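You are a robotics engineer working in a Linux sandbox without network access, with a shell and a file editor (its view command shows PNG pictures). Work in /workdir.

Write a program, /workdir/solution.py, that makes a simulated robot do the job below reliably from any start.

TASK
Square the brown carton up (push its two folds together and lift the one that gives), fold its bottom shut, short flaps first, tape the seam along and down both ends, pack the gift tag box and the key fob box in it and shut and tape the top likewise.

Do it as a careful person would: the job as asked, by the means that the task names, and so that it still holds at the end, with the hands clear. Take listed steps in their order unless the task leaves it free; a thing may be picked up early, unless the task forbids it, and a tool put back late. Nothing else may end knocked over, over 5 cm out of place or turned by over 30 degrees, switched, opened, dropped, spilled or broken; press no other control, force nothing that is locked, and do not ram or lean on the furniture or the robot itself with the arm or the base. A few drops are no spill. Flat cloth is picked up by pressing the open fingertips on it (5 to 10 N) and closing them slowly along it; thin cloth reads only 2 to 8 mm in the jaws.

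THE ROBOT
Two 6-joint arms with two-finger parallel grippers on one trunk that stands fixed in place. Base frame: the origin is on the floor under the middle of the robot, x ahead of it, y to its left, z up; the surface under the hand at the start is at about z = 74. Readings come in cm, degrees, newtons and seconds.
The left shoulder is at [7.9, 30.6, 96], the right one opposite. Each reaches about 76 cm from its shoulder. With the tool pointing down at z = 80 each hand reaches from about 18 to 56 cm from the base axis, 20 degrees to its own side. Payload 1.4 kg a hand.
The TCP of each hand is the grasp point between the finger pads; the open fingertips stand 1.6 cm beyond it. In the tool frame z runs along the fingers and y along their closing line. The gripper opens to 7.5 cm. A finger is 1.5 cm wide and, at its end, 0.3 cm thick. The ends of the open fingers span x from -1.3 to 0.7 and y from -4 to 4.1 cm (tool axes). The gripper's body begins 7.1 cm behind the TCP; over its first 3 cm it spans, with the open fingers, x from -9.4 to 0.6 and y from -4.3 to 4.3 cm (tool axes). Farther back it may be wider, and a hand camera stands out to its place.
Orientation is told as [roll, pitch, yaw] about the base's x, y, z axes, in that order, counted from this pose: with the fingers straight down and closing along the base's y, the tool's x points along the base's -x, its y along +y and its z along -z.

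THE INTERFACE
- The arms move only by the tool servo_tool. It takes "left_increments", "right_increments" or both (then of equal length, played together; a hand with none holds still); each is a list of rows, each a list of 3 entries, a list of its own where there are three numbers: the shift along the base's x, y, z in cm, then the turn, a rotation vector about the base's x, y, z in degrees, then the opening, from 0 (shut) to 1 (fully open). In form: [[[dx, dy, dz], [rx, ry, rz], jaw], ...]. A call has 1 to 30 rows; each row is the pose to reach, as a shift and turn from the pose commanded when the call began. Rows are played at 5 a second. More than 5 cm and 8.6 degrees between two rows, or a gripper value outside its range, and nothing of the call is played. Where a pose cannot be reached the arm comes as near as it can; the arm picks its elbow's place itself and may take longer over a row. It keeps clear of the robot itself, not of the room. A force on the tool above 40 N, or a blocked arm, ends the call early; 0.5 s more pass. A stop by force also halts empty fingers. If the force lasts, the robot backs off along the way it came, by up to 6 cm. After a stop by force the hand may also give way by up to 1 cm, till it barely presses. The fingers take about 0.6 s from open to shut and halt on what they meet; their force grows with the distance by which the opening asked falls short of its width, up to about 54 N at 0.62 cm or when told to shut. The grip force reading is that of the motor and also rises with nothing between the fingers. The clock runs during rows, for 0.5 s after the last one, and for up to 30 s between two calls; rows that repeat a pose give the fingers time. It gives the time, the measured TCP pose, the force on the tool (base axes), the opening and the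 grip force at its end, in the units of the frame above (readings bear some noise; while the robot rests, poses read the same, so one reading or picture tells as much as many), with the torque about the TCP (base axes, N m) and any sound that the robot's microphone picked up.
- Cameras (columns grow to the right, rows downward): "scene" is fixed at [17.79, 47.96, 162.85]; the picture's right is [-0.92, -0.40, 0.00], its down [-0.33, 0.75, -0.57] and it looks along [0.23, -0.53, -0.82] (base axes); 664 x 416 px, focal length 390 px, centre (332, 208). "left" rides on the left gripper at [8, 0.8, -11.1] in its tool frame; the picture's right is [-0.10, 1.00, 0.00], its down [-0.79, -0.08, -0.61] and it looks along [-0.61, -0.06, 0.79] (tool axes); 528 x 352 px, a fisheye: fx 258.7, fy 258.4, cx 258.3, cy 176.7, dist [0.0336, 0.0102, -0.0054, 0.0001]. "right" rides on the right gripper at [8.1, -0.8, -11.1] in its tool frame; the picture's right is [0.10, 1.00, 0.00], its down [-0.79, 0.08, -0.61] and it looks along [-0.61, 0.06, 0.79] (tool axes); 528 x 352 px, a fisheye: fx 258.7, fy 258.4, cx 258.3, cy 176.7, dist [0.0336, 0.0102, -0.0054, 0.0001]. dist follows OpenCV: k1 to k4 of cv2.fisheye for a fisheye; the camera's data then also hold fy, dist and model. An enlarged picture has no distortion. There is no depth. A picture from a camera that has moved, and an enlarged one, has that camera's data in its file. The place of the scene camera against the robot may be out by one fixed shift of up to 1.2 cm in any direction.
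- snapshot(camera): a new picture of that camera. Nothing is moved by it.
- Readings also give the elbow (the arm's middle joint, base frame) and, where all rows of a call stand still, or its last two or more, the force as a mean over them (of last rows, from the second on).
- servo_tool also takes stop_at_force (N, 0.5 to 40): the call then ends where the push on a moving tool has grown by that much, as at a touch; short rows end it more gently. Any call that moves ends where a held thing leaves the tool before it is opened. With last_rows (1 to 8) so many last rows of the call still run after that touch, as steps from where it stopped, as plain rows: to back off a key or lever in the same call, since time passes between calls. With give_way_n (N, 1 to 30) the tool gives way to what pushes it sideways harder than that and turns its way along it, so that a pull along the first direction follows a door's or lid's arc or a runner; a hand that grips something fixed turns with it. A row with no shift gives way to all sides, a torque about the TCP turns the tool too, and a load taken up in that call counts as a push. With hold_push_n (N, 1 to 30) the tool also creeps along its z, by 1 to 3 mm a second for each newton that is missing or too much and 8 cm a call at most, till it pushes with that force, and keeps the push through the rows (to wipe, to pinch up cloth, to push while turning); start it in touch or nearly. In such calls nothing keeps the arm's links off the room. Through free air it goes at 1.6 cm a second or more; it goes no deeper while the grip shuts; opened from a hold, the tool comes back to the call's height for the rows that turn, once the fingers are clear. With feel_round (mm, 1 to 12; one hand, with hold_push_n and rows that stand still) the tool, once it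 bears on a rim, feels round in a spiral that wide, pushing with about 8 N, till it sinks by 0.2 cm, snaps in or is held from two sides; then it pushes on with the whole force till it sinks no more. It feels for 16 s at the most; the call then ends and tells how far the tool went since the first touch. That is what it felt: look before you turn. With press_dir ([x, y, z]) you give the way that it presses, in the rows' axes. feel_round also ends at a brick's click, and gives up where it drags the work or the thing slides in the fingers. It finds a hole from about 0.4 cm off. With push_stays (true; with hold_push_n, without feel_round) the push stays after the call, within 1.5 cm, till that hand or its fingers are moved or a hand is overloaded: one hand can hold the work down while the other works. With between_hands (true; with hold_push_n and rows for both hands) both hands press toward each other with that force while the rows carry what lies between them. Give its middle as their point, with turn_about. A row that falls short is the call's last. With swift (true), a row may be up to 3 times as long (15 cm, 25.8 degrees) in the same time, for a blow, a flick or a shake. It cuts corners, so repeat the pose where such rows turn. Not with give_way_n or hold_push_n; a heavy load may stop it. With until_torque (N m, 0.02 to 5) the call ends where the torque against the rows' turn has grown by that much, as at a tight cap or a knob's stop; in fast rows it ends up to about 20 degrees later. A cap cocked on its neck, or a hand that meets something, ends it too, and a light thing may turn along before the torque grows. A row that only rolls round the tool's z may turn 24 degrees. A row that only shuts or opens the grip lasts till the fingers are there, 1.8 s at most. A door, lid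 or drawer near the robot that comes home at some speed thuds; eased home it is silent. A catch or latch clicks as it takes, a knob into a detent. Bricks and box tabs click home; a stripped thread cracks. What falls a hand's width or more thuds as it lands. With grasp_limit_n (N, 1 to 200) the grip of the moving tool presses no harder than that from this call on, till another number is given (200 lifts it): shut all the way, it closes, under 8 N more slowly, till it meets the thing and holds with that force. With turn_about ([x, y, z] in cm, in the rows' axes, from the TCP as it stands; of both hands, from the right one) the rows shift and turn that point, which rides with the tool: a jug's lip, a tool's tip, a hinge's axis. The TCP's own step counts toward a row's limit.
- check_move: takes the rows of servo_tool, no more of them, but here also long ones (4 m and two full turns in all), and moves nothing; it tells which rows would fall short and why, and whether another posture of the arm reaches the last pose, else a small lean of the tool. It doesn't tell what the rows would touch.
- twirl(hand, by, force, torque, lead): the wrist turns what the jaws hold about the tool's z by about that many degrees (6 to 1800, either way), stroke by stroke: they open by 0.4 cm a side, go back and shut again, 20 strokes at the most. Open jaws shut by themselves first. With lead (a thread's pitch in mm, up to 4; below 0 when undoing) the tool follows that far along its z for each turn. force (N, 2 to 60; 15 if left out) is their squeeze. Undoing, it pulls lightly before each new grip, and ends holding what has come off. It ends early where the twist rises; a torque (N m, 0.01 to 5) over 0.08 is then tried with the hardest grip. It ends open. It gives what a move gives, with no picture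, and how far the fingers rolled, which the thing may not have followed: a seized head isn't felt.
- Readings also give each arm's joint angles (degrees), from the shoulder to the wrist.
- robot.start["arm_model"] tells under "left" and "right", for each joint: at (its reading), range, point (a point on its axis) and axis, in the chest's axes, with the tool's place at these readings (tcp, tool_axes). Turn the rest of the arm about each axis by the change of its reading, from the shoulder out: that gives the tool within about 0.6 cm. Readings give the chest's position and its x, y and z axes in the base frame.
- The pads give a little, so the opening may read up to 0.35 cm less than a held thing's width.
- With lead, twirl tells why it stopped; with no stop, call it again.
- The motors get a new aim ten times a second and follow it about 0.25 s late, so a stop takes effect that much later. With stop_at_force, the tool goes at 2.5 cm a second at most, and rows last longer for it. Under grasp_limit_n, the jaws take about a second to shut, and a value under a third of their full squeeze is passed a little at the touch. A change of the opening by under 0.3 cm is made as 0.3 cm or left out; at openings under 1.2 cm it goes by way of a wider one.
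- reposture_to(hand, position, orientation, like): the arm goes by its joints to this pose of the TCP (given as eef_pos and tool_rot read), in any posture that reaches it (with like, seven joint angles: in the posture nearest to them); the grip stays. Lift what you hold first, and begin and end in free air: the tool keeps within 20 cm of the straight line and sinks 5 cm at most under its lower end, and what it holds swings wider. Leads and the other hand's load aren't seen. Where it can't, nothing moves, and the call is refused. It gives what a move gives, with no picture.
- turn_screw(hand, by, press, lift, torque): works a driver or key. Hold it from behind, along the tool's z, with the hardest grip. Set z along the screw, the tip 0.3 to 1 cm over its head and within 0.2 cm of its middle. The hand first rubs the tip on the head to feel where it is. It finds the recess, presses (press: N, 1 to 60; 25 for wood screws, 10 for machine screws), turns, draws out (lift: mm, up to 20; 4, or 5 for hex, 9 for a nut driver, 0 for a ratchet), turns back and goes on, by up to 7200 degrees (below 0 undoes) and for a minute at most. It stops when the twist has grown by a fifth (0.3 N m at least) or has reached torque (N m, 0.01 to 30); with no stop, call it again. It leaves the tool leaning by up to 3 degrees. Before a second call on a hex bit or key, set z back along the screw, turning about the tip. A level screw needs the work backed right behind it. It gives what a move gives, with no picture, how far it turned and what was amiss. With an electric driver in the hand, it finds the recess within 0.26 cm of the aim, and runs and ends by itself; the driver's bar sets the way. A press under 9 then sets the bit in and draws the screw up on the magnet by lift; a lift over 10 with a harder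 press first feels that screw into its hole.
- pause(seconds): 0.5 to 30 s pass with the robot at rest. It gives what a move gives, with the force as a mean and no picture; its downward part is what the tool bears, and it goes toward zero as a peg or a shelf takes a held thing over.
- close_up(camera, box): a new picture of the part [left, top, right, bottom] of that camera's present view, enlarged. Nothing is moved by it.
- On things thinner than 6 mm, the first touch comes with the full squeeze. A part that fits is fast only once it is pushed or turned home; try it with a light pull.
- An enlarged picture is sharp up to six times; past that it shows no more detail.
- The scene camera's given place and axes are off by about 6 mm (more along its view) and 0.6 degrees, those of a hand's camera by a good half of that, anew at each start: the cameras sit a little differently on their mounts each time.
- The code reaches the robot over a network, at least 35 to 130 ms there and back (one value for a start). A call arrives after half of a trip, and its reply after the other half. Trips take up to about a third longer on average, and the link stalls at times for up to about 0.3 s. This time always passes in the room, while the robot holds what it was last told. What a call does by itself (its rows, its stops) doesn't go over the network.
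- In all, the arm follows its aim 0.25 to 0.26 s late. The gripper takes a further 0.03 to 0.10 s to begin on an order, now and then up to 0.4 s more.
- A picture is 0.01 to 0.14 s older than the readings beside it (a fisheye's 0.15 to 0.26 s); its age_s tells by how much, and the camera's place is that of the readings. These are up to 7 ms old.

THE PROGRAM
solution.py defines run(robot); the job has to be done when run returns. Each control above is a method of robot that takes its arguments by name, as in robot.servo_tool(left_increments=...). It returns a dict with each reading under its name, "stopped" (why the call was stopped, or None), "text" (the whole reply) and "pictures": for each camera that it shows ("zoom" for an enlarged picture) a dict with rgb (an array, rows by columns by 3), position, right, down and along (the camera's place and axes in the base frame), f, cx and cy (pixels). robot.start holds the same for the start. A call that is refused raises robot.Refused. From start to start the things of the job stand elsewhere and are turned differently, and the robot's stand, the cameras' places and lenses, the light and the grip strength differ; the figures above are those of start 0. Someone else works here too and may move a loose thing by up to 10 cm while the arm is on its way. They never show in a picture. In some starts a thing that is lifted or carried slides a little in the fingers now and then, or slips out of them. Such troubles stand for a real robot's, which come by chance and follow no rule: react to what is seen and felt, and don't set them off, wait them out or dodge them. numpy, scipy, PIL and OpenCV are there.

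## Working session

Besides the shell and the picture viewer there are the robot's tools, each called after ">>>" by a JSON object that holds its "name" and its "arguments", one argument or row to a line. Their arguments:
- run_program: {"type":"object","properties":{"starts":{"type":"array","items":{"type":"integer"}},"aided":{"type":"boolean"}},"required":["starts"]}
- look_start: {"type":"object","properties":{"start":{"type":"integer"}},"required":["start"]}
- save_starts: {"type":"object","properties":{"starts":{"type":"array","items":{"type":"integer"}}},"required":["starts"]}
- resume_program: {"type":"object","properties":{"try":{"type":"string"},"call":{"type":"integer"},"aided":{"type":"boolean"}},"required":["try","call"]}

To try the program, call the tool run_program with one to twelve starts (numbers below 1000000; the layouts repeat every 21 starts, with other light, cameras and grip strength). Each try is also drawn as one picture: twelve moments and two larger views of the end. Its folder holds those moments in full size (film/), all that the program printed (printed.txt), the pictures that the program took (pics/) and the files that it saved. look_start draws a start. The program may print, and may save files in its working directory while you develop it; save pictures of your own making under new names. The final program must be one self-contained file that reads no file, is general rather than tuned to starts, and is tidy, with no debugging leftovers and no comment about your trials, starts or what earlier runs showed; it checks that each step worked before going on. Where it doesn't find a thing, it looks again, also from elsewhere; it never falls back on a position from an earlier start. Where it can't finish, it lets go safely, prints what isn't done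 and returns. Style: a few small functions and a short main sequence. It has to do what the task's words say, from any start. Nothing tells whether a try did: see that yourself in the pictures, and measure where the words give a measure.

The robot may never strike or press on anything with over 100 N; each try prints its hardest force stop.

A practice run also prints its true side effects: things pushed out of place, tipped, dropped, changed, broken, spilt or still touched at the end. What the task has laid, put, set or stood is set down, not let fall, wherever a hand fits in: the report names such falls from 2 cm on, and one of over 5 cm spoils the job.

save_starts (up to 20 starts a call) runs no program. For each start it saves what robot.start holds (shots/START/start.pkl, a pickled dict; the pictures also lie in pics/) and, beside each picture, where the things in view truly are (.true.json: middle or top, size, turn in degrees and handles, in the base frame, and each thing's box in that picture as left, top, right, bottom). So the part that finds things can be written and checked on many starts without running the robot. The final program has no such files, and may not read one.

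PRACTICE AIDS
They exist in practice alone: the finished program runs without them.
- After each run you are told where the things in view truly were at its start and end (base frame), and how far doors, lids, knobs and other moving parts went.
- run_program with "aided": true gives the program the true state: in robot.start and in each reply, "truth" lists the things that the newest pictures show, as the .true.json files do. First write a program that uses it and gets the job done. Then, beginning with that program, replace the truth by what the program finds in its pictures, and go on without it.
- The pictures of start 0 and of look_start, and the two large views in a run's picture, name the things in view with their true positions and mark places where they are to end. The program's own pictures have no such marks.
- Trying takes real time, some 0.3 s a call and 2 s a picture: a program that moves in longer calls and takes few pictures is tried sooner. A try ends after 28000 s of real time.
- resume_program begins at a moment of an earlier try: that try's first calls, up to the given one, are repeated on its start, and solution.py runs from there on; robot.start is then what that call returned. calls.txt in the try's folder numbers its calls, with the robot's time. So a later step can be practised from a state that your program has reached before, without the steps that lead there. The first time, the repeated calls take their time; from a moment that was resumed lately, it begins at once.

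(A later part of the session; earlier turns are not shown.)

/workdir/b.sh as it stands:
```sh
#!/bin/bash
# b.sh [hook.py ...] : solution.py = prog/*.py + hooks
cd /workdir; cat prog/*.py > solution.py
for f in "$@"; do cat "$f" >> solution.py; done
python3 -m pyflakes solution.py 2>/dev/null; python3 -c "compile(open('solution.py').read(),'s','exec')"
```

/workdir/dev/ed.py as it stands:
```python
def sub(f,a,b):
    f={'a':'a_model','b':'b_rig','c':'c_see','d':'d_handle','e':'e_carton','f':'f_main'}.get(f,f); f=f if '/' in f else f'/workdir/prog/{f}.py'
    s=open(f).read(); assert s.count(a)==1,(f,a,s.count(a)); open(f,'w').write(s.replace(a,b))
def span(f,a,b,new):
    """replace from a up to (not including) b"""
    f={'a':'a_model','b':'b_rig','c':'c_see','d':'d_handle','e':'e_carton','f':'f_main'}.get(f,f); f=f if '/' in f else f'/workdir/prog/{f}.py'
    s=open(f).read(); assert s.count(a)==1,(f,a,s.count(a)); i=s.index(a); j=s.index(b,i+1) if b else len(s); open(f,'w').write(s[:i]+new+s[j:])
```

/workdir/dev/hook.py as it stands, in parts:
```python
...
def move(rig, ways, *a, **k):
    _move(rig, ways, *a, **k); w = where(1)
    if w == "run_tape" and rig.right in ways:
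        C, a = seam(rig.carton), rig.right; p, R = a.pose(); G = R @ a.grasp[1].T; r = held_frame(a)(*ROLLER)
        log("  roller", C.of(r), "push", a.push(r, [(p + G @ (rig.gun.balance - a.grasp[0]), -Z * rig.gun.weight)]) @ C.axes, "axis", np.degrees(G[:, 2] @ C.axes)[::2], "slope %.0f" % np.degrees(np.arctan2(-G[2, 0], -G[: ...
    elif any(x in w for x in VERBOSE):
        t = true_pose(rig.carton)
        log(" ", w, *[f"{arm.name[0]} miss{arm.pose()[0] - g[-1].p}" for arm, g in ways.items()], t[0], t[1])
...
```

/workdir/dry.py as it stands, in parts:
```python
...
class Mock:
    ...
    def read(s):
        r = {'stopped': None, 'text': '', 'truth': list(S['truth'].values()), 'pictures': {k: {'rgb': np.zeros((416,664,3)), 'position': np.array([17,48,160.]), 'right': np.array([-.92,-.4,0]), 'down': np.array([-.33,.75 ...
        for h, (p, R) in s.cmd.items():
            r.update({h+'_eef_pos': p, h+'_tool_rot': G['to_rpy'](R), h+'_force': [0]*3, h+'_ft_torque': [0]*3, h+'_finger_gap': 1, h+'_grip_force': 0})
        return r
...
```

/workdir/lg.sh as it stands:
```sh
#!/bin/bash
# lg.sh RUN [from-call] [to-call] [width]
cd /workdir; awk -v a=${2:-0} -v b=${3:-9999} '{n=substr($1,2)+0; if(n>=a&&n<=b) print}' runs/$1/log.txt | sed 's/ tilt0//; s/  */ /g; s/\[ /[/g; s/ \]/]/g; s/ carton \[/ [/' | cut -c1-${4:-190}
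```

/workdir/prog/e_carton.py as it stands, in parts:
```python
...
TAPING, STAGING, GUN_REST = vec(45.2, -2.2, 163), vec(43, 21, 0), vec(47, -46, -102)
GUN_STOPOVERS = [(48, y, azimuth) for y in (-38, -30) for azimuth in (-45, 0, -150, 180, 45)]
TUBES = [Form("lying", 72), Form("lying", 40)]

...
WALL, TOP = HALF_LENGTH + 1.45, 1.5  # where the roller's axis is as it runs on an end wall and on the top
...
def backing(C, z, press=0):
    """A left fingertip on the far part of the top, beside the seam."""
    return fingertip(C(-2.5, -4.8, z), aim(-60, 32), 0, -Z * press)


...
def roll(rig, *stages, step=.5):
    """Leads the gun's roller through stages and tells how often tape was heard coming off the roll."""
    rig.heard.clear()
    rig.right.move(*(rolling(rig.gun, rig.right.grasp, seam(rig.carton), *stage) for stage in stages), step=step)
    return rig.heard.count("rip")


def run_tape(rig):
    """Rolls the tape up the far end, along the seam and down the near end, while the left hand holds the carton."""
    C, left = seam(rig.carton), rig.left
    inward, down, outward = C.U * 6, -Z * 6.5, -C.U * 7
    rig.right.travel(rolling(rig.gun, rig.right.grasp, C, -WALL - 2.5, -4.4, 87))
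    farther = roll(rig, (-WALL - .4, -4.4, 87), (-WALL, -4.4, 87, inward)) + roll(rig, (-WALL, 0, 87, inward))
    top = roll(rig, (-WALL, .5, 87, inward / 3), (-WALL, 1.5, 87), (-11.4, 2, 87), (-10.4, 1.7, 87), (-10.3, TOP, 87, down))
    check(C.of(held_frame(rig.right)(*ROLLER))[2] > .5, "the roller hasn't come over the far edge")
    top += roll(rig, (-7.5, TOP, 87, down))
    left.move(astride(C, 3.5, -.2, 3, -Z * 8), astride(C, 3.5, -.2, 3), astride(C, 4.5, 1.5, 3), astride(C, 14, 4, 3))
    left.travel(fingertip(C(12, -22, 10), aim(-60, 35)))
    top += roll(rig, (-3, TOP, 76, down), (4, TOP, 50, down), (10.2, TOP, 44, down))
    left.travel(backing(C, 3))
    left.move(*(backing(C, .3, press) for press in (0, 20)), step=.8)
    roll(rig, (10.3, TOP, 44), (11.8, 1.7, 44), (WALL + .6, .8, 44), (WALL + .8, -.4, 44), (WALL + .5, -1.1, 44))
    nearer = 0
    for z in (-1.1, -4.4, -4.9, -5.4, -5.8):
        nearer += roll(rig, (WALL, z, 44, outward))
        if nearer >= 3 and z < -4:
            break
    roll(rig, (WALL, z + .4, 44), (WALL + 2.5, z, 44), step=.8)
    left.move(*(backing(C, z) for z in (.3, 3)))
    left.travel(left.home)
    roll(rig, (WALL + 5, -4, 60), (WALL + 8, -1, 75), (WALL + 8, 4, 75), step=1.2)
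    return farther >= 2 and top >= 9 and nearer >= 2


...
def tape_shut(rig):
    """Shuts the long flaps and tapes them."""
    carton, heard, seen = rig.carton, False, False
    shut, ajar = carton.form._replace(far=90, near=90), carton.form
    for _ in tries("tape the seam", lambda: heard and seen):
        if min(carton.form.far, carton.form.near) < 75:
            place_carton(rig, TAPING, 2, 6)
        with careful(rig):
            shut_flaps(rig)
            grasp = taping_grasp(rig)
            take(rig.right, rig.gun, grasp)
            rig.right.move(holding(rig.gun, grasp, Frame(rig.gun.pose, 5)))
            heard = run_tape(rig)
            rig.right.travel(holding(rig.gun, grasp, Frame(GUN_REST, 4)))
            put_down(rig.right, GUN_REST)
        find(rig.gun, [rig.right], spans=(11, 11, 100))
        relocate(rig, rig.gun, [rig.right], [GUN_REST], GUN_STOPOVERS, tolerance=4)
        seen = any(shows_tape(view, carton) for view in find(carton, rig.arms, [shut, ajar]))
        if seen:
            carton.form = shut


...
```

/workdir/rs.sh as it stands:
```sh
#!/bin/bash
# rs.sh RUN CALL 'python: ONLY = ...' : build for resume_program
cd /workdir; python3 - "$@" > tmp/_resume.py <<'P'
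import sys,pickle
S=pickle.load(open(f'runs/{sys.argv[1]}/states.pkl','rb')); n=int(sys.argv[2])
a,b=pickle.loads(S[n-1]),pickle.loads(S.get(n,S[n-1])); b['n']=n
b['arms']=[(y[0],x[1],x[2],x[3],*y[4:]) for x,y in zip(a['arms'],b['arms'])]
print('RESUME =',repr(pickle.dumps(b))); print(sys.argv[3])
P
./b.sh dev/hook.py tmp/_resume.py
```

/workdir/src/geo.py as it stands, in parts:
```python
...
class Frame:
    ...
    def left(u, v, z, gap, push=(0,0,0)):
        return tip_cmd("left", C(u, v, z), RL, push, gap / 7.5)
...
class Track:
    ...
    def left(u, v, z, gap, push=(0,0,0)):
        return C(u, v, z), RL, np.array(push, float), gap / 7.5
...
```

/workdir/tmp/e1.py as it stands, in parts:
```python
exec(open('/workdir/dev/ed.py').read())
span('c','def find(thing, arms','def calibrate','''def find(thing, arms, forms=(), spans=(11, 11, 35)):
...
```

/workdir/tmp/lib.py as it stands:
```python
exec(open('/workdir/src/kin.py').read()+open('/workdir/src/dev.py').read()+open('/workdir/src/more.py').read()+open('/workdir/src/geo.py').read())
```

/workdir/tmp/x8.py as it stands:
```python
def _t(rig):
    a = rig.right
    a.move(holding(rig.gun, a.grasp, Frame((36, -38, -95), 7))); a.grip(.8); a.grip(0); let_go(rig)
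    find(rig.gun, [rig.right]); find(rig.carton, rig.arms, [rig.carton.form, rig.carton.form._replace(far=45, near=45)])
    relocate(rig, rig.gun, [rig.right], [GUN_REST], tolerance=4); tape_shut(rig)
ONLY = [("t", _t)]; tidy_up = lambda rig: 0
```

```bash
cd /workdir && python3 - <<'E'
exec(open('/workdir/dev/ed.py').read())
sub('e','''GUN_STOPOVERS = [(48, y, azimuth) for y in (-38, -30) for azimuth in (-45, 0, -150, 180, 45)]
''','')
sub('e','[GUN_REST], GUN_STOPOVERS, tolerance','[GUN_REST], tolerance')
E
cat dev/dry.py | head -70; ./rs.sh 111_start25 235 'ONLY=[("near",fold_near_flap),("tape",tape_shut)]; tidy_up=lambda rig:0'
```

```text
"""Kinematic dry run: python3 dev/dry.py START [seed] [-v]"""
exec(open('/workdir/dev/lib.py').read())
GUNS={0:(44,-58,5),2:(45,-50,10),4:(40,-55,-10),5:(45,-52,0),8:(47,-63,0),9:(38,-50,20),10:(43.5,-49.3,2),11:(50,-60,-20),12:(43,-52,0),17:(36,-46,-15),18:(48,-48,24),19:(43,-56,-5),20:(46,-50,0)}
def dry(start,seed=0,verbose=False,jitter=1.0,upto=None):
    G=globals(); m=Mock(G,start); T=m.T; rng=np.random.default_rng(seed*100+start)
    if start==20: T={**T,**run_views('085_start20')[2]}
    if 'brown carton' not in T: T={**T,'brown carton':{'centre':[46,-22,74],'yaw':-86}}
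    truth={'brown carton':true_flat(T),'gift tag box':true_box(T,'gift tag box'),'key fob box':true_box(T,'key fob box'),'tape gun':true_gun(T) if 'blue tape gun' in T else vec(*GUNS[start])}
    S={'rig':None,'min':{}}
    def rough(thing,form,views,spans): yield truth.pop(thing.name)
    def recog(thing,views,forms=(),spans=None):
        if thing.name in truth: thing.pose=truth.pop(thing.name)
        thing.pose=thing.pose+(rng.normal(0,1,3)*vec(.3,.3,1)*jitter if sys._getframe(1).f_code.co_name!='confirm' else 0); thing.form=thing.form if thing.form in forms or not forms else forms[0]; return True
    def calib(rig,count):
        for arm in rig.arms:
            arm.other.travel(arm.other.home); arm.other.look(); n=len(list(islice(survey(arm,rig.carton),count)))
            if n<count: print('few views',n)
            if seed and not arm.errors.any(): arm.errors[:6]=np.r_[rng.normal(0,.6,3),rng.choice([-1,1])*rng.uniform(1,4.5),rng.normal(0,1),rng.normal(0,2.5)]
        return 1
    def look(arm): arm.rig.call('pause',seconds=.5); m.pics+=1
    def where():
        f=sys._getframe(); N=[]
        while f:
            if '/prog/' in f.f_code.co_filename and f.f_code.co_name not in ('call','play','move','both','roll','<genexpr>','run','grip','mv'): N.append(f'{f.f_code.co_name}:{f.f_lineno}')
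            f=f.f_back
        return N
    def gap(arm):
        if arm.jaw>0: return arm.jaw*7.5
        f=sys._getframe(1)
        return f.f_locals['thing'].width if f.f_code.co_name=='take' else arm.held.width if arm.held else .26
    def tip(arm):
        p,R,_,_=forward(arm.base(),arm.order+arm.give+arm.errors[:6]); return p,R
    def watch(mm):
        rig=S['rig']; N=where(); key=N[0] if not N[0].startswith('travel') else 'travel<'+N[1].split(':')[0]; key=N[-1].split(':')[0][:9]+' '+key
        C={}; r=S['min'].setdefault(key,[99,99,99,99,''])
        for arm in rig.arms:
            q=inverse(arm.shoulder,*mm.cmd[arm.name]); h=arm.held; arm.held=None; b=arm.errors; arm.errors=b*0
            c,rad=arm.spheres(q[None],arm.jaw); arm.held=h; arm.errors=b; C[arm]=(c[0],rad)
            if margin(q)<r[0]: r[0]=margin(q); r[4]=arm.name[0]+str(np.minimum(q-LIMITS[:,0],LIMITS[:,1]-q).argmin()+1)
            r[2]=min(r[2],min((s.distance(c[0])-rad)[rad==0].min() for s in ROOM[1:3])); r[3]=min(r[3],length(c[0]-arm.shoulder)[rad==0].min())
        (a,ra),(b,rb)=C.values(); r[1]=min(r[1],(cdist(a,b)-ra[:,None]-rb).min())
    m.watch=watch
    if not hasattr(Rig,'_mv'): Rig._mv=Rig.move
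    def mv(rig,ways,*a,**k):
        N=where(); names=[n.split(':')[0] for n in N]; f=sys._getframe(); own=rig.carton
        while f:
            if f.f_code.co_name in('take','put_down','relocate','lower_in'): own=f.f_locals.get('thing') or f.f_locals.get('box'); break
            f=f.f_back
        for arm,goals in ways.items():
            Q=np.array([arm.order+arm.give+arm.errors[:6]]+[inverse(arm.base(),g.p,g.R) for g in goals]); Q=np.vstack([np.linspace(a,b,4) for a,b in zip(Q,Q[1:])])
            c,rad=arm.spheres(Q,goals[-1].jaw if goals[-1].jaw is not None else arm.jaw)
            for t in rig.things:
                if t is own or t is arm.held or t is arm.other.held or t.name=='working place' or (t is rig.carton and 'lower_in' in names): continue
                d=min((s.distance(c)-rad).min() for s in t.solids()); key=f'{N[-1].split(":")[0][:9]} {N[0]} {arm.name[0]} {t.name}'
                S['near'][key]=min(S['near'].get(key,99),d)
        if names[0] in('drag_by_flap','slide','centre','tumble'):
            for t in rig.things:
                if t is not rig.carton:
                    d=min(s.distance(np.vstack([x.surface() for x in t.solids()])).min() for s in rig.carton.solids()); key=f'{N[-1].split(":")[0][:9]} {N[0]} carton {t.name}'
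                    S['near'][key]=min(S['near'].get(key,99),d)
        Rig._mv(rig,ways,*a,**k)
    Rig.move=mv; S['near']={}
    G.update(rough_poses=rough,recognise=recog,calibrate=calib); Arm.look=look; Arm.gap=gap; Arm.pose=tip
    rig=S['rig']=Rig(m)
    class H(list):
        def count(s,x): return 17
        def clear(s): pass
    rig.heard=H(); t0=time.time(); times=[]
    def lg(rig):
        import traceback; e=sys.exc_info()[1]; print('   at',[f'{f.name}:{f.lineno}' for f in traceback.extract_tb(e.__traceback__)][1:]); raise SystemExit
```

>>> {"name": "resume_program", "arguments": {
  "try": "111_start25",
  "call": 235,
  "aided": true
}}

```text
start 25: the program ran to its end; ended at 580 s after 69 calls; force stops 0; side effects: none; picture: runs/117_start25/film.png
truly, at the start (base frame, cm): brown carton middle [46.0, -15.9, 74.2], turned -81.0 degrees; gift tag box middle [52.9, 2.1, 77.7], turned -98.0 degrees; brown carton inside top [41.6, -16.5, 81.8], turned -81.0 degrees; key fob box middle [57.4, 15.0, 77.0], turned 171.0 degrees; brown carton front bottom flap middle [37.2, -17.2, 74.2], turned to 0.0 degrees (shut 90.0, open 0.0); brown carton left bottom flap middle [37.1, -13.7, 74.8], turned to 0.0 degrees (shut 90.0, open 0.0); brown carton back bottom flap middle [39.5, -32.0, 75.1], turned to 0.0 degrees (shut 90.0, open 0.0); brown carton left wall middle [45.5, -12.4, 74.8], turned to 2.0 degrees (shut 90.0, open 0.0); brown carton back wall middle [48.2, -30.7, 75.1], turned to 178.0 degrees (shut 90.0, open 0.0); brown carton left top flap middle [53.9, -11.1, 74.8], turned to 0.0 degrees (shut 90.0, open 0.0); brown carton front top flap middle [54.8, -14.5, 74.2], turned to 0.0 degrees (shut 90.0, open 0.0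); brown carton back top flap middle [57.0, -29.3, 75.1], turned to 0.0 degrees (shut 90.0, open 0.0)
truly, at the end (base frame, cm): brown carton middle [41.7, -9.6, 86.6], turned -17.0 degrees; gift tag box middle [61.1, 12.3, 77.7], turned -101.0 degrees; brown carton inside top [44.0, -2.2, 91.1], turned -17.0 degrees; key fob box middle [60.8, 21.3, 77.0], turned -106.0 degrees; brown carton front bottom flap middle [42.8, -5.9, 91.7], turned to 90.2 degrees (shut 90.0, open 0.0); brown carton right bottom flap middle [51.4, -4.4, 91.0], turned to 95.5 degrees (shut 90.0, open 0.0); brown carton left bottom flap middle [37.2, -0.3, 91.0], turned to 95.6 degrees (shut 90.0, open 0.0); brown carton back bottom flap middle [45.8, 1.3, 91.7], turned to 90.4 degrees (shut 90.0, open 0.0); brown carton right wall middle [55.0, -5.7, 86.6], turned to 87.4 degrees (shut 90.0, open 0.0); brown carton left wall middle [33.6, 1.0, 86.6], turned to 87.4 degrees (shut 90.0, open 0.0); brown carton front top flap middle [41.7, -9.5, 77.8], turned to 1.1 degrees (shut 90.0, open 0.0); brown carton back wall middle [46.9, 4.9, 86.6], turned to 92.6 degrees (shut 90.0, open 0.0); brown carton right top flap middle [55.0, -5.7, 78.2], turned to -0.0 degrees (shut 90.0, open 0.0); brown carton left top flap middle [33.7, 1.0, 78.2], turned to 1.0 degrees (shut 90.0, open 0.0); brown carton back top flap middle [46.9, 4.8, 77.8], turned to 0.8 degrees (shut 90.0, open 0.0)
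truly, parts that move: brown carton front bottom flap turns from 90 (shut) to 0 (open) degrees: 0 at the start, -0.4 to 90.4 on the way, 90.2 at the end; brown carton left bottom flap turns from 90 (shut) to 0 (open) degrees: 0 at the start, 0 to 167.9 on the way, 95.6 at the end; brown carton back bottom flap turns from 90 (shut) to 0 (open) degrees: 0 at the start, -4.3 to 90.5 on the way, 90.4 at the end; brown carton left wall turns from 90 (shut) to 0 (open) degrees: 2 at the start, 2 to 135 on the way, 87.4 at the end; brown carton back wall turns from 90 (shut) to 0 (open) degrees: 178 at the start, 45 to 178 on the way, 92.6 at the end; brown carton left top flap turns from 90 (shut) to 0 (open) degrees: 0 at the start, 0 to 1.2 on the way, 1 at the end; brown carton front top flap turns from 90 (shut) to 0 (open) degrees: 0 at the start, -0.8 to 1.5 on the way, 1.1 at the end; brown carton back top flap turns from 90 (shut) to 0 (open) degrees: 0 at the start, -0.7 to 1.9 on the way, 0.8 at the end
[304] Done.
```

```bash
cd /workdir && ./lg.sh 117_start25 0 999 150; ./b.sh dev/hook.py
```

```text
[235 0s] ===== near
[239 424s] confirm<take_flap #0 122/0.76 d0.6 st89,39,-1,98 [51.8 -20.9 98.5] err [0.4 -1.1 0.9] z86.6 th87 RB96 BB44 LB96
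[242 429s] drag_by_flap l miss[0.1 -0.2 0.3] [51. -19.2 -82.3] z86.7 th87 RB96 BB44 LB96
[243 431s] crease l miss[1. -0.1 1.6] [52.1 -19. -81.5] z87.6 tilt5 th90 FB20 RB96 BB44 LB96
[244 434s] crease l miss[0.4 -0.1 0.8] [51.4 -19.1 -81.9] z87.2 tilt3 th88 FB80 RB96 BB44 LB96
[246 442s] crease l miss[0.1 -0.1 0.] [51. -19. -83.] z86.7 th88 FB44 RB96 BB44 LB96
[247 447s] drag_by_flap l miss[0. -0.1 0.1] [44.2 -2.4 -17.2] z86.7 th87 FB43 RB96 BB44 LB96
[255 456s] find<fold_near_flap #1 241/0.81 d0.7 st88,44,44,98 [44.5 -2. 162.] err [0.2 0.3 -0.6] z86.6 th87 FB43 RB96 BB44 LB96
[255 456s] ===== tape
[258 459s] confirm<shut_flaps #2 107/0.86 d0.3 st87,45,45,99 [44.8 -2. 162.3] err [0.5 0.4 -0.4] z86.6 th87 FB43 RB96 BB44 LB96
[259 466s] shut_flaps l miss[-0.7 0.2 -0.2] [44.3 -2.3 -17.6] z86.6 th87 FB90 RB96 BB90 LB96
[262 468s] find<shut_flaps #3 113/0.81 d0.2 st88,90,93,98 [44.7 -1.9 162.1] err [0.4 0.4 -0.3] z86.6 th87 FB90 RB96 BB90 LB96
[265 473s] confirm<take #4 94/0.88 d0.5 gun [46.7 -46.6 -101.5] err [-0.4 -0.4 0.5] 
[270 490s] run_tape<tape_shut heard: rip
[270 490s] roller [-12.2 0.2 -4.5] push [5.8 -0.7 -0.1] axis [-0.1 0.2] slope 88 slack 21 [44.3 -2.3 -17.6] z86.6 th
[271 493s] run_tape<tape_shut heard: rip, rip
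[271 493s] roller [-11.7 0.2 0.5] push [5.4 -2. -1.5] axis [-0.3 0.] slope 88 slack 21 [44.3 -2.3 -17.7] z86.6 th
[272 499s] run_tape<tape_shut heard: rip, rip
[273 500s] roller [-10.2 0.4 1.] push [0.1 -0.6 -6.] axis [0.2 0.6] slope 88 slack 25 [44.3 -2.3 -17.7] z86.6 th
[274 502s] run_tape<tape_shut heard: rip
[274 502s] roller [-8.6 0.2 1.1] push [0.6 -0.1 -5.7] axis [0.8 0.2] slope 86 slack 32 [44.3 -2.3 -17.7] z86.6 th
[275 507s] run_tape l miss[0. -0.2 -0.1] [44.3 -2.3 -17.6] z86.6 th87 FB90 RB96 BB90 LB96
[277 516s] run_tape<tape_shut heard: rip, rip, rip, rip
[278 522s] run_tape<tape_shut heard: rip, rip, rip, rip
[279 525s] run_tape<tape_shut heard: rip, rip
[279 525s] roller [10. 0.4 1.3] push [-0.7 -0.9 -7.] axis [0.8 0.3] slope 44 slack 36 [44.3 -2.3 -17.7] z86.6 th
[281 531s] run_tape l miss[-0.3 0.4 -0.1] [44.3 -2.3 -17.7] z86.6 th87 FB90 RB96 BB90 LB96
[282 537s] roller [13.1 -0.1 -0.8] push [-1.5 -1.8 -1.7] axis [0.1 -0.5] slope 44 slack 34 [44.3 -2.3 -17.7] z86.6 th
[283 540s] run_tape<tape_shut heard: rip
[283 540s] roller [11.5 0.4 -0.6] push [-6.7 -0.7 -0.8] axis [1.5 -0.1] slope 43 slack 34 [44.3 -2.3 -17.5] z86.6 th
[284 542s] run_tape<tape_shut heard: rip
[284 542s] roller [11.5 0.1 -3.4] push [-7.7 -1.6 -2.] axis [1.6 -1.1] slope 43 slack 28 [44.3 -2.3 -17.5] z86.6 th
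[285 543s] roller [11.6 0. -3.9] push [-7.6 -1.4 -1.9] axis [1.5 -1.2] slope 43 slack 27 [44.3 -2.3 -17.5] z86.6 th
[286 544s] roller [11.5 -0. -4.3] push [-7.3 -1.1 -1.6] axis [1.4 -1.1] slope 43 slack 26 [44.3 -2.3 -17.4] z86.6 th
[287 544s] roller [11.5 -0.1 -4.8] push [-7. -0.7 -1.3] axis [1.3 -1.1] slope 43 slack 25 [44.3 -2.3 -17.4] z86.6 th
[288 547s] roller [15. -0.1 -5.8] push [0. 0.2 -0.1] axis [-0.2 -0.2] slope 44 slack 26 [44.3 -2.3 -17.4] z86.6 th
[289 550s] run_tape l miss[-0. 0.1 -0.2] [44.3 -2.3 -17.4] z86.6 th87 FB90 RB96 BB90 LB96
[291 557s] run_tape<tape_shut heard: snap
[291 557s] roller [20.4 -0.2 4.1] push [0.1 1.1 0.7] axis [0. -0.7] slope 75 slack 36 [44.3 -2.3 -17.4] z86.6 th
[298 573s] find<tape_shut #5 82/0.91 d0.3 gun [46.8 -46.2 -102.1] err [-0.3 -0.5 -0.1] 
[304 580s] find<tape_shut #6 277/0.76 d0.6 st87,89,88,98 [44.6 -2.5 162.4] err [0.3 -0.2 -0.2] z86.6 th87 FB90 RB96 BB90 LB96
[304 580s] Done.
```

```bash
cd /workdir && python3 - <<'E'
exec(open('/workdir/dev/ed.py').read())
span('e','    nearer = 0\n','    left.move(*(backing(C, z) for z in (.3, 3)))','''    nearer = roll(rig, (WALL, -1.1, 44, outward)) + roll(rig, (WALL, -5.2, 44, outward))
    roll(rig, (WALL, -4.8, 44), (WALL + 2.5, -5, 44), step=.8)
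''')
E
./b.sh dev/hook.py
```

```text
(no output)
```

>>> {"name": "run_program", "arguments": {
  "starts": [26,28,30,32],
  "aided": true
}}

```text
start 26: the program ran to its end; ended at 1197 s after 631 calls; force stops 0; side effects: none; picture: runs/118_start26/film.png
truly, at the start (base frame, cm): gift tag box middle [51.6, -2.6, 77.7], turned 21.0 degrees; brown carton inside top [52.7, -24.6, 81.8], turned -117.0 degrees; key fob box middle [54.5, 11.8, 77.0], turned -142.0 degrees; brown carton back bottom flap middle [42.0, -36.0, 75.1], turned to 0.0 degrees (shut 90.0, open 0.0); brown carton right bottom flap middle [40.8, -39.3, 74.4], turned to -0.0 degrees (shut 90.0, open 0.0); brown carton front bottom flap middle [48.8, -22.6, 74.2], turned to 0.0 degrees (shut 90.0, open 0.0); brown carton left bottom flap middle [50.7, -19.7, 74.8], turned to 0.0 degrees (shut 90.0, open 0.0); brown carton back wall middle [49.9, -40.0, 75.1], turned to 178.0 degrees (shut 90.0, open 0.0); brown carton left wall middle [58.3, -23.5, 74.8], turned to 2.0 degrees (shut 90.0, open 0.0); brown carton back top flap middle [57.9, -44.0, 75.1], turned to 0.0 degrees (shut 90.0, open 0.0); brown carton front top flap middle [64.6, -30.6, 74.2], turned to 0.0 degrees (shut 90.0, open 0.0); brown carton left top flap middle [65.9, -27.3, 74.8], turned to 0.0 degrees (shut 90.0, open 0.0)
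truly, at the end (base frame, cm): brown carton middle [42.8, -9.9, 79.2], turned 161.0 degrees; brown carton front top flap middle [44.0, -6.3, 84.3], turned to 90.2 degrees (shut 90.0, open 0.0); brown carton right top flap middle [38.2, -0.2, 83.6], turned to 94.8 degrees (shut 90.0, open 0.0); brown carton right wall middle [34.5, 1.0, 79.2], turned to 89.3 degrees (shut 90.0, open 0.0); brown carton back top flap middle [46.3, 1.1, 84.3], turned to 90.3 degrees (shut 90.0, open 0.0); brown carton back wall middle [47.5, 4.7, 79.2], turned to 90.7 degrees (shut 90.0, open 0.0)
truly, parts that move: brown carton back bottom flap turns from 90 (shut) to 0 (open) degrees: 0 at the start, -3.1 to 90.5 on the way, 90 at the end; brown carton right bottom flap turns from 90 (shut) to 0 (open) degrees: -0 at the start, -0.1 to 167.1 on the way, 91.5 at the end; brown carton front bottom flap turns from 90 (shut) to 0 (open) degrees: 0 at the start, -0.9 to 90.4 on the way, 90 at the end; brown carton left bottom flap turns from 90 (shut) to 0 (open) degrees: 0 at the start, 0 to 167.7 on the way, 89.7 at the end; brown carton back wall turns from 90 (shut) to 0 (open) degrees: 178 at the start, 45 to 178 on the way, 90.7 at the end; brown carton left wall turns from 90 (shut) to 0 (open) degrees: 2 at the start, 2 to 135 on the way, 89.3 at the end; brown carton back top flap turns from 90 (shut) to 0 (open) degrees: 0 at the start, -2.5 to 90.3 on the way, 90.3 at the end; brown carton front top flap turns from 90 (shut) to 0 (open) degrees: 0 at the start, -0.6 to 90.3 on the way, 90.2 at the end
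[180] Trouble: the fold doesn't give
[206] Trouble: the fold doesn't give
[245] Trouble: the fold doesn't give
[631] Done.

start 28: the program ran to its end; ended at 664 s after 356 calls; force stops 0; side effects: none; picture: runs/118_start28/film.png
truly, at the start (base frame, cm): gift tag box middle [53.3, 11.4, 77.7], turned -111.0 degrees; brown carton inside top [49.1, -8.8, 81.8], turned -95.0 degrees; key fob box middle [44.0, 24.4, 77.0], turned 152.0 degrees; blue tape gun middle [49.0, -44.9, 76.9], turned -18.0 degrees; brown carton right bottom flap middle [43.6, -26.9, 74.4], turned to -0.0 degrees (shut 90.0, open 0.0); brown carton back bottom flap middle [43.5, -23.4, 75.1], turned to 0.0 degrees (shut 90.0, open 0.0); brown carton left bottom flap middle [45.4, -5.0, 74.8], turned to 0.0 degrees (shut 90.0, open 0.0); brown carton front bottom flap middle [44.7, -8.5, 74.2], turned to 0.0 degrees (shut 90.0, open 0.0); brown carton right wall middle [52.1, -27.6, 74.4], turned to 2.0 degrees (shut 90.0, open 0.0); brown carton back wall middle [52.4, -24.1, 75.1], turned to 178.0 degrees (shut 90.0, open 0.0); brown carton left wall middle [53.8, -5.7, 74.8], turned to 2.0 degrees (shut 90.0, open 0.0)
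truly, at the end (base frame, cm): brown carton middle [44.7, -9.4, 79.2], turned 177.0 degrees; gift tag box middle [61.2, 14.4, 77.7], turned -119.0 degrees; key fob box middle [60.1, 21.7, 77.0], turned 79.0 degrees; brown carton right top flap middle [33.6, -1.2, 87.7], turned to -0.0 degrees (shut 90.0, open 0.0); brown carton front top flap middle [44.7, -9.4, 88.1], turned to -0.0 degrees (shut 90.0, open 0.0); brown carton back top flap middle [44.9, 5.9, 88.1], turned to 1.0 degrees (shut 90.0, open 0.0); brown carton right wall middle [33.6, -1.2, 79.2], turned to 87.5 degrees (shut 90.0, open 0.0); brown carton back wall middle [44.9, 5.9, 79.2], turned to 92.5 degrees (shut 90.0, open 0.0); brown carton left top flap middle [55.9, -2.3, 87.7], turned to 1.3 degrees (shut 90.0, open 0.0); brown carton right bottom flap middle [37.4, -1.2, 74.7], turned to 91.9 degrees (shut 90.0, open 0.0)
truly, parts that move: brown carton right bottom flap turns from 90 (shut) to 0 (open) degrees: -0 at the start, -0 to 167.4 on the way, 91.9 at the end; brown carton back bottom flap turns from 90 (shut) to 0 (open) degrees: 0 at the start, -4.2 to 90.5 on the way, 90.3 at the end; brown carton left bottom flap turns from 90 (shut) to 0 (open) degrees: 0 at the start, 0 to 167.6 on the way, 92.1 at the end; brown carton front bottom flap turns from 90 (shut) to 0 (open) degrees: 0 at the start, -0.4 to 90.4 on the way, 90.2 at the end; brown carton right wall turns from 90 (shut) to 0 (open) degrees: 2 at the start, 2 to 135 on the way, 87.5 at the end; brown carton back wall turns from 90 (shut) to 0 (open) degrees: 178 at the start, 45 to 178 on the way, 92.5 at the end; brown carton left wall turns from 90 (shut) to 0 (open) degrees: 2 at the start, 2 to 135 on the way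, 87.5 at the end; brown carton left top flap turns from 90 (shut) to 0 (open) degrees: 0 at the start, 0 to 2.7 on the way, 1.3 at the end
[339] Trouble: no hand can move the gift tag box
[356] Not done: packing the boxes, folding the top shut, taping the top

start 30: the program ran to its end; ended at 1085 s after 539 calls; force stops 0; side effects: none; picture: runs/118_start30/film.png
truly, at the start (base frame, cm): brown carton middle [49.3, -11.2, 74.2], turned -78.0 degrees; gift tag box middle [54.9, 7.3, 77.7], turned 107.0 degrees; brown carton inside top [45.0, -12.1, 81.8], turned -78.0 degrees; key fob box middle [53.9, 21.0, 77.0], turned 62.0 degrees; brown carton left bottom flap middle [40.3, -9.5, 74.8], turned to 0.0 degrees (shut 90.0, open 0.0); brown carton front bottom flap middle [40.6, -13.0, 74.2], turned to 0.0 degrees (shut 90.0, open 0.0); brown carton back bottom flap middle [43.7, -27.7, 75.1], turned to 0.0 degrees (shut 90.0, open 0.0); brown carton left wall middle [48.6, -7.7, 74.8], turned to 2.0 degrees (shut 90.0, open 0.0); brown carton right bottom flap middle [44.8, -31.0, 74.4], turned to -0.0 degrees (shut 90.0, open 0.0); brown carton back wall middle [52.4, -25.8, 75.1], turned to 178.0 degrees (shut 90.0, open 0.0); brown carton right wall middle [53.1, -29.3, 74.4], turned to 2.0 degrees (shut 90.0, open 0.0); brown carton left top flap middle [56.9, -6.0, 74.8], turned to 0.0 degrees (shut 90.0, open 0.0); brown carton front top flap middle [58.0, -9.4, 74.2], turned to 0.0 degrees (shut 90.0, open 0.0); brown carton back top flap middle [61.1, -24.0, 75.1], turned to 0.0 degrees (shut 90.0, open 0.0)
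truly, at the end (base frame, cm): brown carton middle [42.7, -9.8, 79.2], turned 161.0 degrees; brown carton front top flap middle [43.9, -6.1, 84.3], turned to 90.2 degrees (shut 90.0, open 0.0); brown carton right top flap middle [38.1, -0.1, 83.6], turned to 95.1 degrees (shut 90.0, open 0.0); brown carton right wall middle [34.5, 1.1, 79.2], turned to 89.2 degrees (shut 90.0, open 0.0); brown carton back top flap middle [46.2, 1.2, 84.3], turned to 90.3 degrees (shut 90.0, open 0.0); brown carton left top flap middle [52.0, -4.8, 83.9], turned to 90.0 degrees (shut 90.0, open 0.0); brown carton back wall middle [47.4, 4.9, 79.2], turned to 90.8 degrees (shut 90.0, open 0.0)
truly, parts that move: brown carton left bottom flap turns from 90 (shut) to 0 (open) degrees: 0 at the start, 0 to 167.8 on the way, 89.7 at the end; brown carton front bottom flap turns from 90 (shut) to 0 (open) degrees: 0 at the start, -0.6 to 90.4 on the way, 90 at the end; brown carton back bottom flap turns from 90 (shut) to 0 (open) degrees: 0 at the start, -2.5 to 90.5 on the way, 90 at the end; brown carton left wall turns from 90 (shut) to 0 (open) degrees: 2 at the start, 2 to 135 on the way, 89.2 at the end; brown carton right bottom flap turns from 90 (shut) to 0 (open) degrees: -0 at the start, -0 to 167.8 on the way, 92.1 at the end; brown carton back wall turns from 90 (shut) to 0 (open) degrees: 178 at the start, 45 to 178 on the way, 90.8 at the end; brown carton right wall turns from 90 (shut) to 0 (open) degrees: 2 at the start, 2 to 135 on the way, 89.2 at the end; brown carton left top flap turns from 90 (shut) to 0 (open) degrees: 0 at the start, 0 to 95.9 on the way, 90 at the end
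[511] Trouble: right hand out of reach, approached as far as the arm can: row 1 (row 1: the arm can't take that pose from this posture; short by 0.0 cm and 3.0 degrees)
[539] Done.

start 32: the program ran to its end; ended at 1298 s after 656 calls; force stops 0; side effects: carton front top is still touched; picture: runs/118_start32/film.png
truly, at the start (base frame, cm): brown carton middle [45.8, -21.6, 74.2], turned -86.0 degrees; gift tag box middle [51.4, -4.2, 77.7], turned -108.0 degrees; brown carton inside top [41.4, -21.9, 81.8], turned -86.0 degrees; key fob box middle [52.7, 10.5, 77.0], turned 145.0 degrees; brown carton left bottom flap middle [37.1, -18.7, 74.8], turned to 0.0 degrees (shut 90.0, open 0.0); brown carton front bottom flap middle [37.0, -22.2, 74.2], turned to 0.0 degrees (shut 90.0, open 0.0); brown carton back bottom flap middle [38.0, -37.2, 75.1], turned to 0.0 degrees (shut 90.0, open 0.0); brown carton left wall middle [45.6, -18.1, 74.8], turned to 2.0 degrees (shut 90.0, open 0.0); brown carton back wall middle [46.9, -36.5, 75.1], turned to 178.0 degrees (shut 90.0, open 0.0); brown carton left top flap middle [54.0, -17.5, 74.8], turned to 0.0 degrees (shut 90.0, open 0.0); brown carton front top flap middle [54.7, -21.0, 74.2], turned to 0.0 degrees (shut 90.0, open 0.0); brown carton back top flap middle [55.7, -35.9, 75.1], turned to 0.0 degrees (shut 90.0, open 0.0)
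truly, at the end (base frame, cm): brown carton middle [38.5, -16.0, 79.2], turned 156.0 degrees; gift tag box middle [48.5, -11.4, 78.5], turned -25.0 degrees; brown carton right top flap middle [34.9, -5.9, 83.3], turned to 99.8 degrees (shut 90.0, open 0.0); brown carton back top flap middle [43.4, -4.7, 86.6], turned to 53.2 degrees (shut 90.0, open 0.0); brown carton front top flap middle [39.7, -13.4, 86.8], turned to 49.1 degrees (shut 90.0, open 0.0); brown carton right wall middle [31.4, -4.4, 79.2], turned to 89.2 degrees (shut 90.0, open 0.0); brown carton right bottom flap middle [34.9, -5.9, 74.7], turned to 91.6 degrees (shut 90.0, open 0.0); brown carton back wall middle [44.7, -2.0, 79.2], turned to 90.8 degrees (shut 90.0, open 0.0); brown carton left top flap middle [48.3, -12.1, 84.1], turned to 87.5 degrees (shut 90.0, open 0.0); brown carton left wall middle [51.8, -13.6, 79.2], turned to 89.2 degrees (shut 90.0, open 0.0)
truly, parts that move: brown carton left bottom flap turns from 90 (shut) to 0 (open) degrees: 0 at the start, 0 to 167.6 on the way, 89.7 at the end; brown carton front bottom flap turns from 90 (shut) to 0 (open) degrees: 0 at the start, 0 to 90.4 on the way, 90 at the end; brown carton back bottom flap turns from 90 (shut) to 0 (open) degrees: 0 at the start, -2.4 to 90.5 on the way, 90 at the end; brown carton left wall turns from 90 (shut) to 0 (open) degrees: 2 at the start, 2 to 135 on the way, 89.2 at the end; brown carton back wall turns from 90 (shut) to 0 (open) degrees: 178 at the start, 45 to 178 on the way, 90.8 at the end; brown carton left top flap turns from 90 (shut) to 0 (open) degrees: 0 at the start, 0 to 100.5 on the way, 87.5 at the end; brown carton front top flap turns from 90 (shut) to 0 (open) degrees: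 0 at the start, -1.7 to 90.3 on the way, 49.1 at the end; brown carton back top flap turns from 90 (shut) to 0 (open) degrees: 0 at the start, -1.4 to 90.3 on the way, 53.2 at the end
[211] Trouble: the brown carton may have been moved
[326] Trouble: the brown carton may have been moved
[405] Trouble: the brown carton may have been moved
[451] Trouble: the key fob box may have been moved
[503] Trouble: the brown carton may have been moved
[557] Trouble: the brown carton may have been moved
[588] Trouble: the brown carton may have been moved
[656] Trouble: the brown carton may have been moved
```

```bash
cd /workdir; ./lg.sh 118_start26 150 300 200 | grep -v MOVED; echo; ./lg.sh 118_start28 40 100 150;  ./lg.sh 118_start28 320 360 200; echo; ./lg.sh 118_start30 500 530 260
```

```text
[154 249s] confirm<slide #13 242/0.91 d0.1 [40.7 -10.1 -115.2] err [-0.1 -0.1 -1.1] z74.6 th2 
[156 258s] slide l miss[0. -0.1 -0.4] r miss[-0. -0. -0.3] [39.7 -7.4 -87.4] z74.6 th2 
[162 263s] find<lay_out #14 225/0.85 d0.1 [39.5 -7.6 -88.6] err [-0.3 -0.2 -1.2] z74.6 th2 
[168 270s] confirm<meet_folds #15 206/0.84 d0.2 [39.4 -7.4 -88.1] err [-0.3 0. -0.7] z74.6 th2 
[177 284s] push_folds l miss[0. -0.3 0.2] r miss[-0.1 0.4 -0.1] [40. -7.2 -88.2] z75.2 tilt2 th2 
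[178 285s] push_folds l miss[0. -0.5 0.2] r miss[-0.2 0.6 0.] [40.1 -7.2 -88.2] z75.3 tilt2 th2 
[179 289s] push_folds l miss[0.1 -0. 0.1] r miss[0.3 -0.9 -0.4] [40.2 -6.7 -88.2] z78.2 tilt11 th2 
[180 292s] push_folds l miss[0. 0. 0.] r miss[-0.2 0.1 0.] [40. -7.2 -88.7] z74.7 th2 
[180 292s] Trouble: the fold doesn't give
[188 302s] find<square_up #16 233/0.86 d1.2 [39.7 -8.7 -90.1] err [-0.3 0. -1.2] z74.6 th2 
[194 312s] confirm<meet_folds #17 189/0.77 d0.1 [39.7 -8.6 -89.1] err [-0.3 0.1 -0.2] z74.6 th2 
[203 326s] push_folds l miss[-0.2 -4.9 2.7] r miss[-1.2 5.2 2.1] [39.9 -10.2 -89.2] z74.6 th2 
[204 328s] push_folds l miss[-0.8 -7.1 4.4] r miss[-1.7 7.2 3.5] [39.9 -10.2 -89.2] z74.6 th2 
[205 332s] push_folds l miss[0.1 -1.7 0.9] r miss[-0.3 2. 0.1] [39.9 -10.2 -89.2] z74.6 th2 
[206 335s] push_folds l miss[-0. -0.6 0.] r miss[-0.1 0.8 0.5] [39.9 -10.2 -89.2] z74.6 th2 
[206 335s] Trouble: the fold doesn't give
[214 346s] find<square_up #18 224/0.84 d1.5 [39.6 -10.2 -90.2] err [-0.3 0. -1.] z74.6 th2 
[220 355s] confirm<slide #19 246/0.90 d0.1 [39.7 -10.3 -90.] err [-0.2 -0.1 -0.8] z74.6 th2 
[221 361s] slide l miss[-0.2 -0. -0.4] r miss[-0.2 -0.2 -0.2] [39.6 -8. -88.1] z74.6 th2 
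[227 369s] find<lay_out #20 224/0.83 d0.6 [39.5 -8.1 -89.3] err [-0.1 -0.1 -1.1] z74.6 th2 
[233 376s] confirm<meet_folds #21 197/0.82 d0.2 [39.3 -8. -89.] err [-0.3 0. -0.8] z74.6 th2 
[242 390s] push_folds l miss[0. -0.3 0.1] r miss[-0.2 0.4 -0.2] [39.9 -7.8 -88.8] z75.2 tilt2 th2 
[243 392s] push_folds l miss[-0. -0.5 0.2] r miss[-0.1 0.6 -0.] [39.9 -7.8 -88.7] z75.3 tilt2 th2 
[244 396s] push_folds l miss[0.1 -0.1 0.1] r miss[0.3 -1. -0.3] [40.1 -7.3 -88.6] z78.3 tilt11 th2 
[245 399s] push_folds l miss[0.1 0. -0.] r miss[0. 0.1 -0.] [40. -7.8 -88.8] z74.7 th2 
[245 399s] Trouble: the fold doesn't give
[253 409s] find<square_up #22 225/0.86 d1.2 [40. -9.2 -89.6] err [-0.3 0. -0.9] z74.6 th2 
[259 419s] confirm<meet_folds #23 200/0.82 d0.1 [40. -9.3 -89.3] err [-0.3 -0.1 -0.6] z74.6 th2 
[268 433s] push_folds l miss[0.1 -0.3 0.2] r miss[-0.2 0.5 -0.1] [40.1 -8.8 -89.5] z75.1 th6 
[269 435s] push_folds l miss[0.1 -0.5 0.3] r miss[-0.2 0.6 0.1] [40.1 -8.8 -89.7] z75.2 th6 
[270 439s] push_folds l miss[0.2 -0. 0.1] r miss[0.1 -0.8 -0.5] [40.3 -8.3 -89.5] z78.1 tilt7 th12 
[272 449s] push_folds l miss[0.2 0.3 0.1] r miss[-0.1 -1.2 1.4] [40. 2.8 -90.3] z80.6 tilt3 th135 
[274 466s] push_folds l miss[0.2 0.3 0.1] r miss[-0.3 0. 0.7] [39.9 -5.2 -90.3] z81.2 th66 
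[275 468s] push_folds l miss[-0. -0.1 -0.3] r miss[0. 0. 0.1] [39.9 -5.2 -90.3] z81.2 th66 
[281 475s] find<square_up #24 255/0.80 d1.9 ly66,0,0,0 [39.8 -5.4 -91.4] err [-0.2 -0.2 -1.1] z81.2 th66 
[281 475s] ===== folding the bottom shut
[287 489s] confirm<tumble #25 232/0.74 d0.3 ly66,0,0,0 [39.6 -5.2 -89.6] err [-0.3 0. 0.6] z81.2 th66 
[288 492s] tumble l miss[-0.5 -0.3 0.7] r miss[0.3 0. 0.7] [40.1 -5.5 -88.7] z81.9 th87 
[289 498s] tumble l miss[-0. -0.3 0.3] r miss[0.1 -0. -0.3] [42. -1.1 -89.6] z87.7 tilt5 th89 
[290 501s] tumble l miss[0. -0.2 0.1] r miss[0. 0. 0.1] [41.9 -1.1 -89.5] z86.6 th90 
[291 502s] tumble l miss[-0.1 -0.1 -0.3] r miss[-0. 0.1 -0.2] [41.9 -1.1 -89.5] z86.6 th90 
[297 509s] find<turn_to #26 259/0.83 d0.7 st89,-2,-1,-4 [41.9 -1.3 89.2] err [-0. -0.2 -1.3] z86.6 th90 

[40 52s] find<find_things #1 150/0.72 d0.1 gun [39.6 -43.6 -18.3] err [-0. 0.1 -0.3] 
[43 56s] find<find_things #2 54/0.95 d4.1 tag [53.8 11.1 -20.2] err [0.5 -0.3 0.8] z77.7
[46 59s] find<find_things #3 54/0.86 d2.5 fob [44.2 24.4 65.7] err [0.2 0. 3.7] z77.0
[46 59s] ===== making room
[53 70s] confirm<take #4 76/1.00 d0.4 tag [53.4 11.3 -21.5] err [0.1 -0.1 -0.5] z77.7
[61 84s] relocate<set_boxes_aside #5 82/1.00 d0.2 tag [60.9 12.6 -12.2] err [0.2 0.1 -0.2] z77.7
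[68 96s] confirm<take #6 72/1.00 d0.5 fob [43.7 24.4 61.2] err [-0.3 -0. -0.8] z77.0
[76 112s] relocate<set_boxes_aside #7 75/1.00 d0.5 fob [60.1 21.9 -11.8] err [0. 0.2 -0.8] z77.0
[80 120s] confirm<slide #8 145/0.94 d0.3 [53.2 -16.6 -94.6] err [0.3 0. -0.1] z74.6 th2 
[82 130s] slide r miss[-0. -0.2 -0.3] [41.1 -7.6 -91.9] z74.6 th2 
[88 135s] find<lay_out #9 245/0.92 d1.8 [41.3 -7.6 -92.5] err [0.2 0. -0.6] z74.6 th2 
[324 605s] confirm<tumble #32 159/0.66 d0.7 on90,89,88,98 [43.7 -2.8 178.3] err [0.2 -0.9 -1.1] z85.4 tilt3 th88 FB90 BB90 LB94
[325 608s] tumble l miss[0. -0. 0.4] r miss[0.1 0.1 0.6] [43.7 -2. 0.2] z85.4 tilt3 th88 FB90 BB90 LB94
[326 614s] tumble l miss[0. 0.1 -0.1] r miss[-0.1 0.2 -0.1] [44.4 -1.9 176.6] z80.7 tilt5 th88 FB90 BB90 LB92
[327 616s] tumble l miss[-0.1 -0.1 -0.] r miss[-0.1 0.2 -0.2] [44.8 -1.7 177.] z79.2 th88 FB90 BB90 LB92
[328 618s] tumble l miss[0. -0. -0.] r miss[-0.1 0.2 -0.1] [44.8 -1.7 177.] z79.2 th88 FB90 BB90 LB92
[334 624s] find<turn_to #33 285/0.85 d0.3 st93,-1,-3,-0 [44.8 -2. 176.7] err [-0. -0.2 -0.3] z79.2 th88 FB90 RB92 BB90 LB92
[337 629s] find<pack #34 37/0.76 d2.1 tag [61.1 14.7 -29.2] err [-0.1 0.3 -0.2] z77.7
[339 632s] Trouble: no hand can move the gift tag box
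[346 644s] confirm<take #35 82/1.00 d0.7 gun [46.9 -45.6 -101.8] err [-0.3 -0.3 0.2] 
[354 660s] relocate<tidy_up #36 79/0.99 d0.5 gun [39.1 -43.5 -18.] err [-0.9 -0.5 0.] 
[356 664s] Not done: packing the boxes, folding the top shut, taping the top

[501 999s] run_tape l miss[-0.5 0.5 -0.6] [45.1 -2.4 161.5] z79.2 th89 FB90 FT90 RB92 RT95 BB90 BT90 LB90 LT90
[502 1005s] roller [13. -0.3 -0.7] push [-0.5 -0.3 -0.9] axis [-0. -0.8] slope 44 slack 28 [45.1 -2.4 161.5] z79.2 th
[503 1008s] run_tape<tape_shut heard: rip
[503 1008s] roller [11.9 0.2 -0.7] push [-6.6 -0.1 -0.2] axis [0.6 0.] slope 43 slack 28 [45.1 -2.4 161.5] z79.2 th
[504 1010s] run_tape<tape_shut heard: rip
[504 1010s] roller [11.9 -0.3 -4.4] push [-6.9 -0.1 -0.8] axis [0.6 -1.] slope 43 slack 23 [45.1 -2.5 161.5] z79.2 th
[505 1013s] roller [15. -0.1 -5.] push [0.4 0.6 0.1] axis [-0.2 -0.2] slope 44 slack 23 [45.1 -2.5 161.5] z79.2 th
[506 1016s] run_tape l miss[-0.2 0.1 -0.5] [45.1 -2.5 161.5] z79.2 th89 FB90 FT90 RB92 RT95 BB90 BT90 LB90 LT90
[508 1023s] run_tape<tape_shut heard: snap
[508 1023s] roller [20.4 -0. 3.9] push [0.3 0.9 1.1] axis [-0.2 -0.] slope 75 slack 31 [45.1 -2.5 161.5] z79.2 th
[511 1034s] grip<put_down right hand out of reach, approached as far as the arm can: row 1 (row 1: the arm can't take that pose from this posture; short by 0.0 cm and 3.0 degre
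[511 1034s] Trouble: right hand out of reach, approached as far as the arm can: row 1 (row 1: the arm can't take that pose from this posture; short by 0.0 cm and 3.0 degrees)
[518 1042s] find<tape_shut #56 86/0.91 d0.6 gun [46.5 -46.3 -100.3] err [-0.2 -0.6 -0.3] 
[524 1050s] find<tape_shut #57 351/0.87 d0.2 st91,88,89,97 [45.2 -2.6 161.1] err [0.1 -0.1 -0.5] z79.2 th89 FB90 FT90 RB92 RT95 BB90 BT90 LB90 LT90
[529 1062s] confirm<take #58 87/1.00 d0.4 gun [46.3 -46. -100.4] err [-0.4 -0.3 -0.4] 
```

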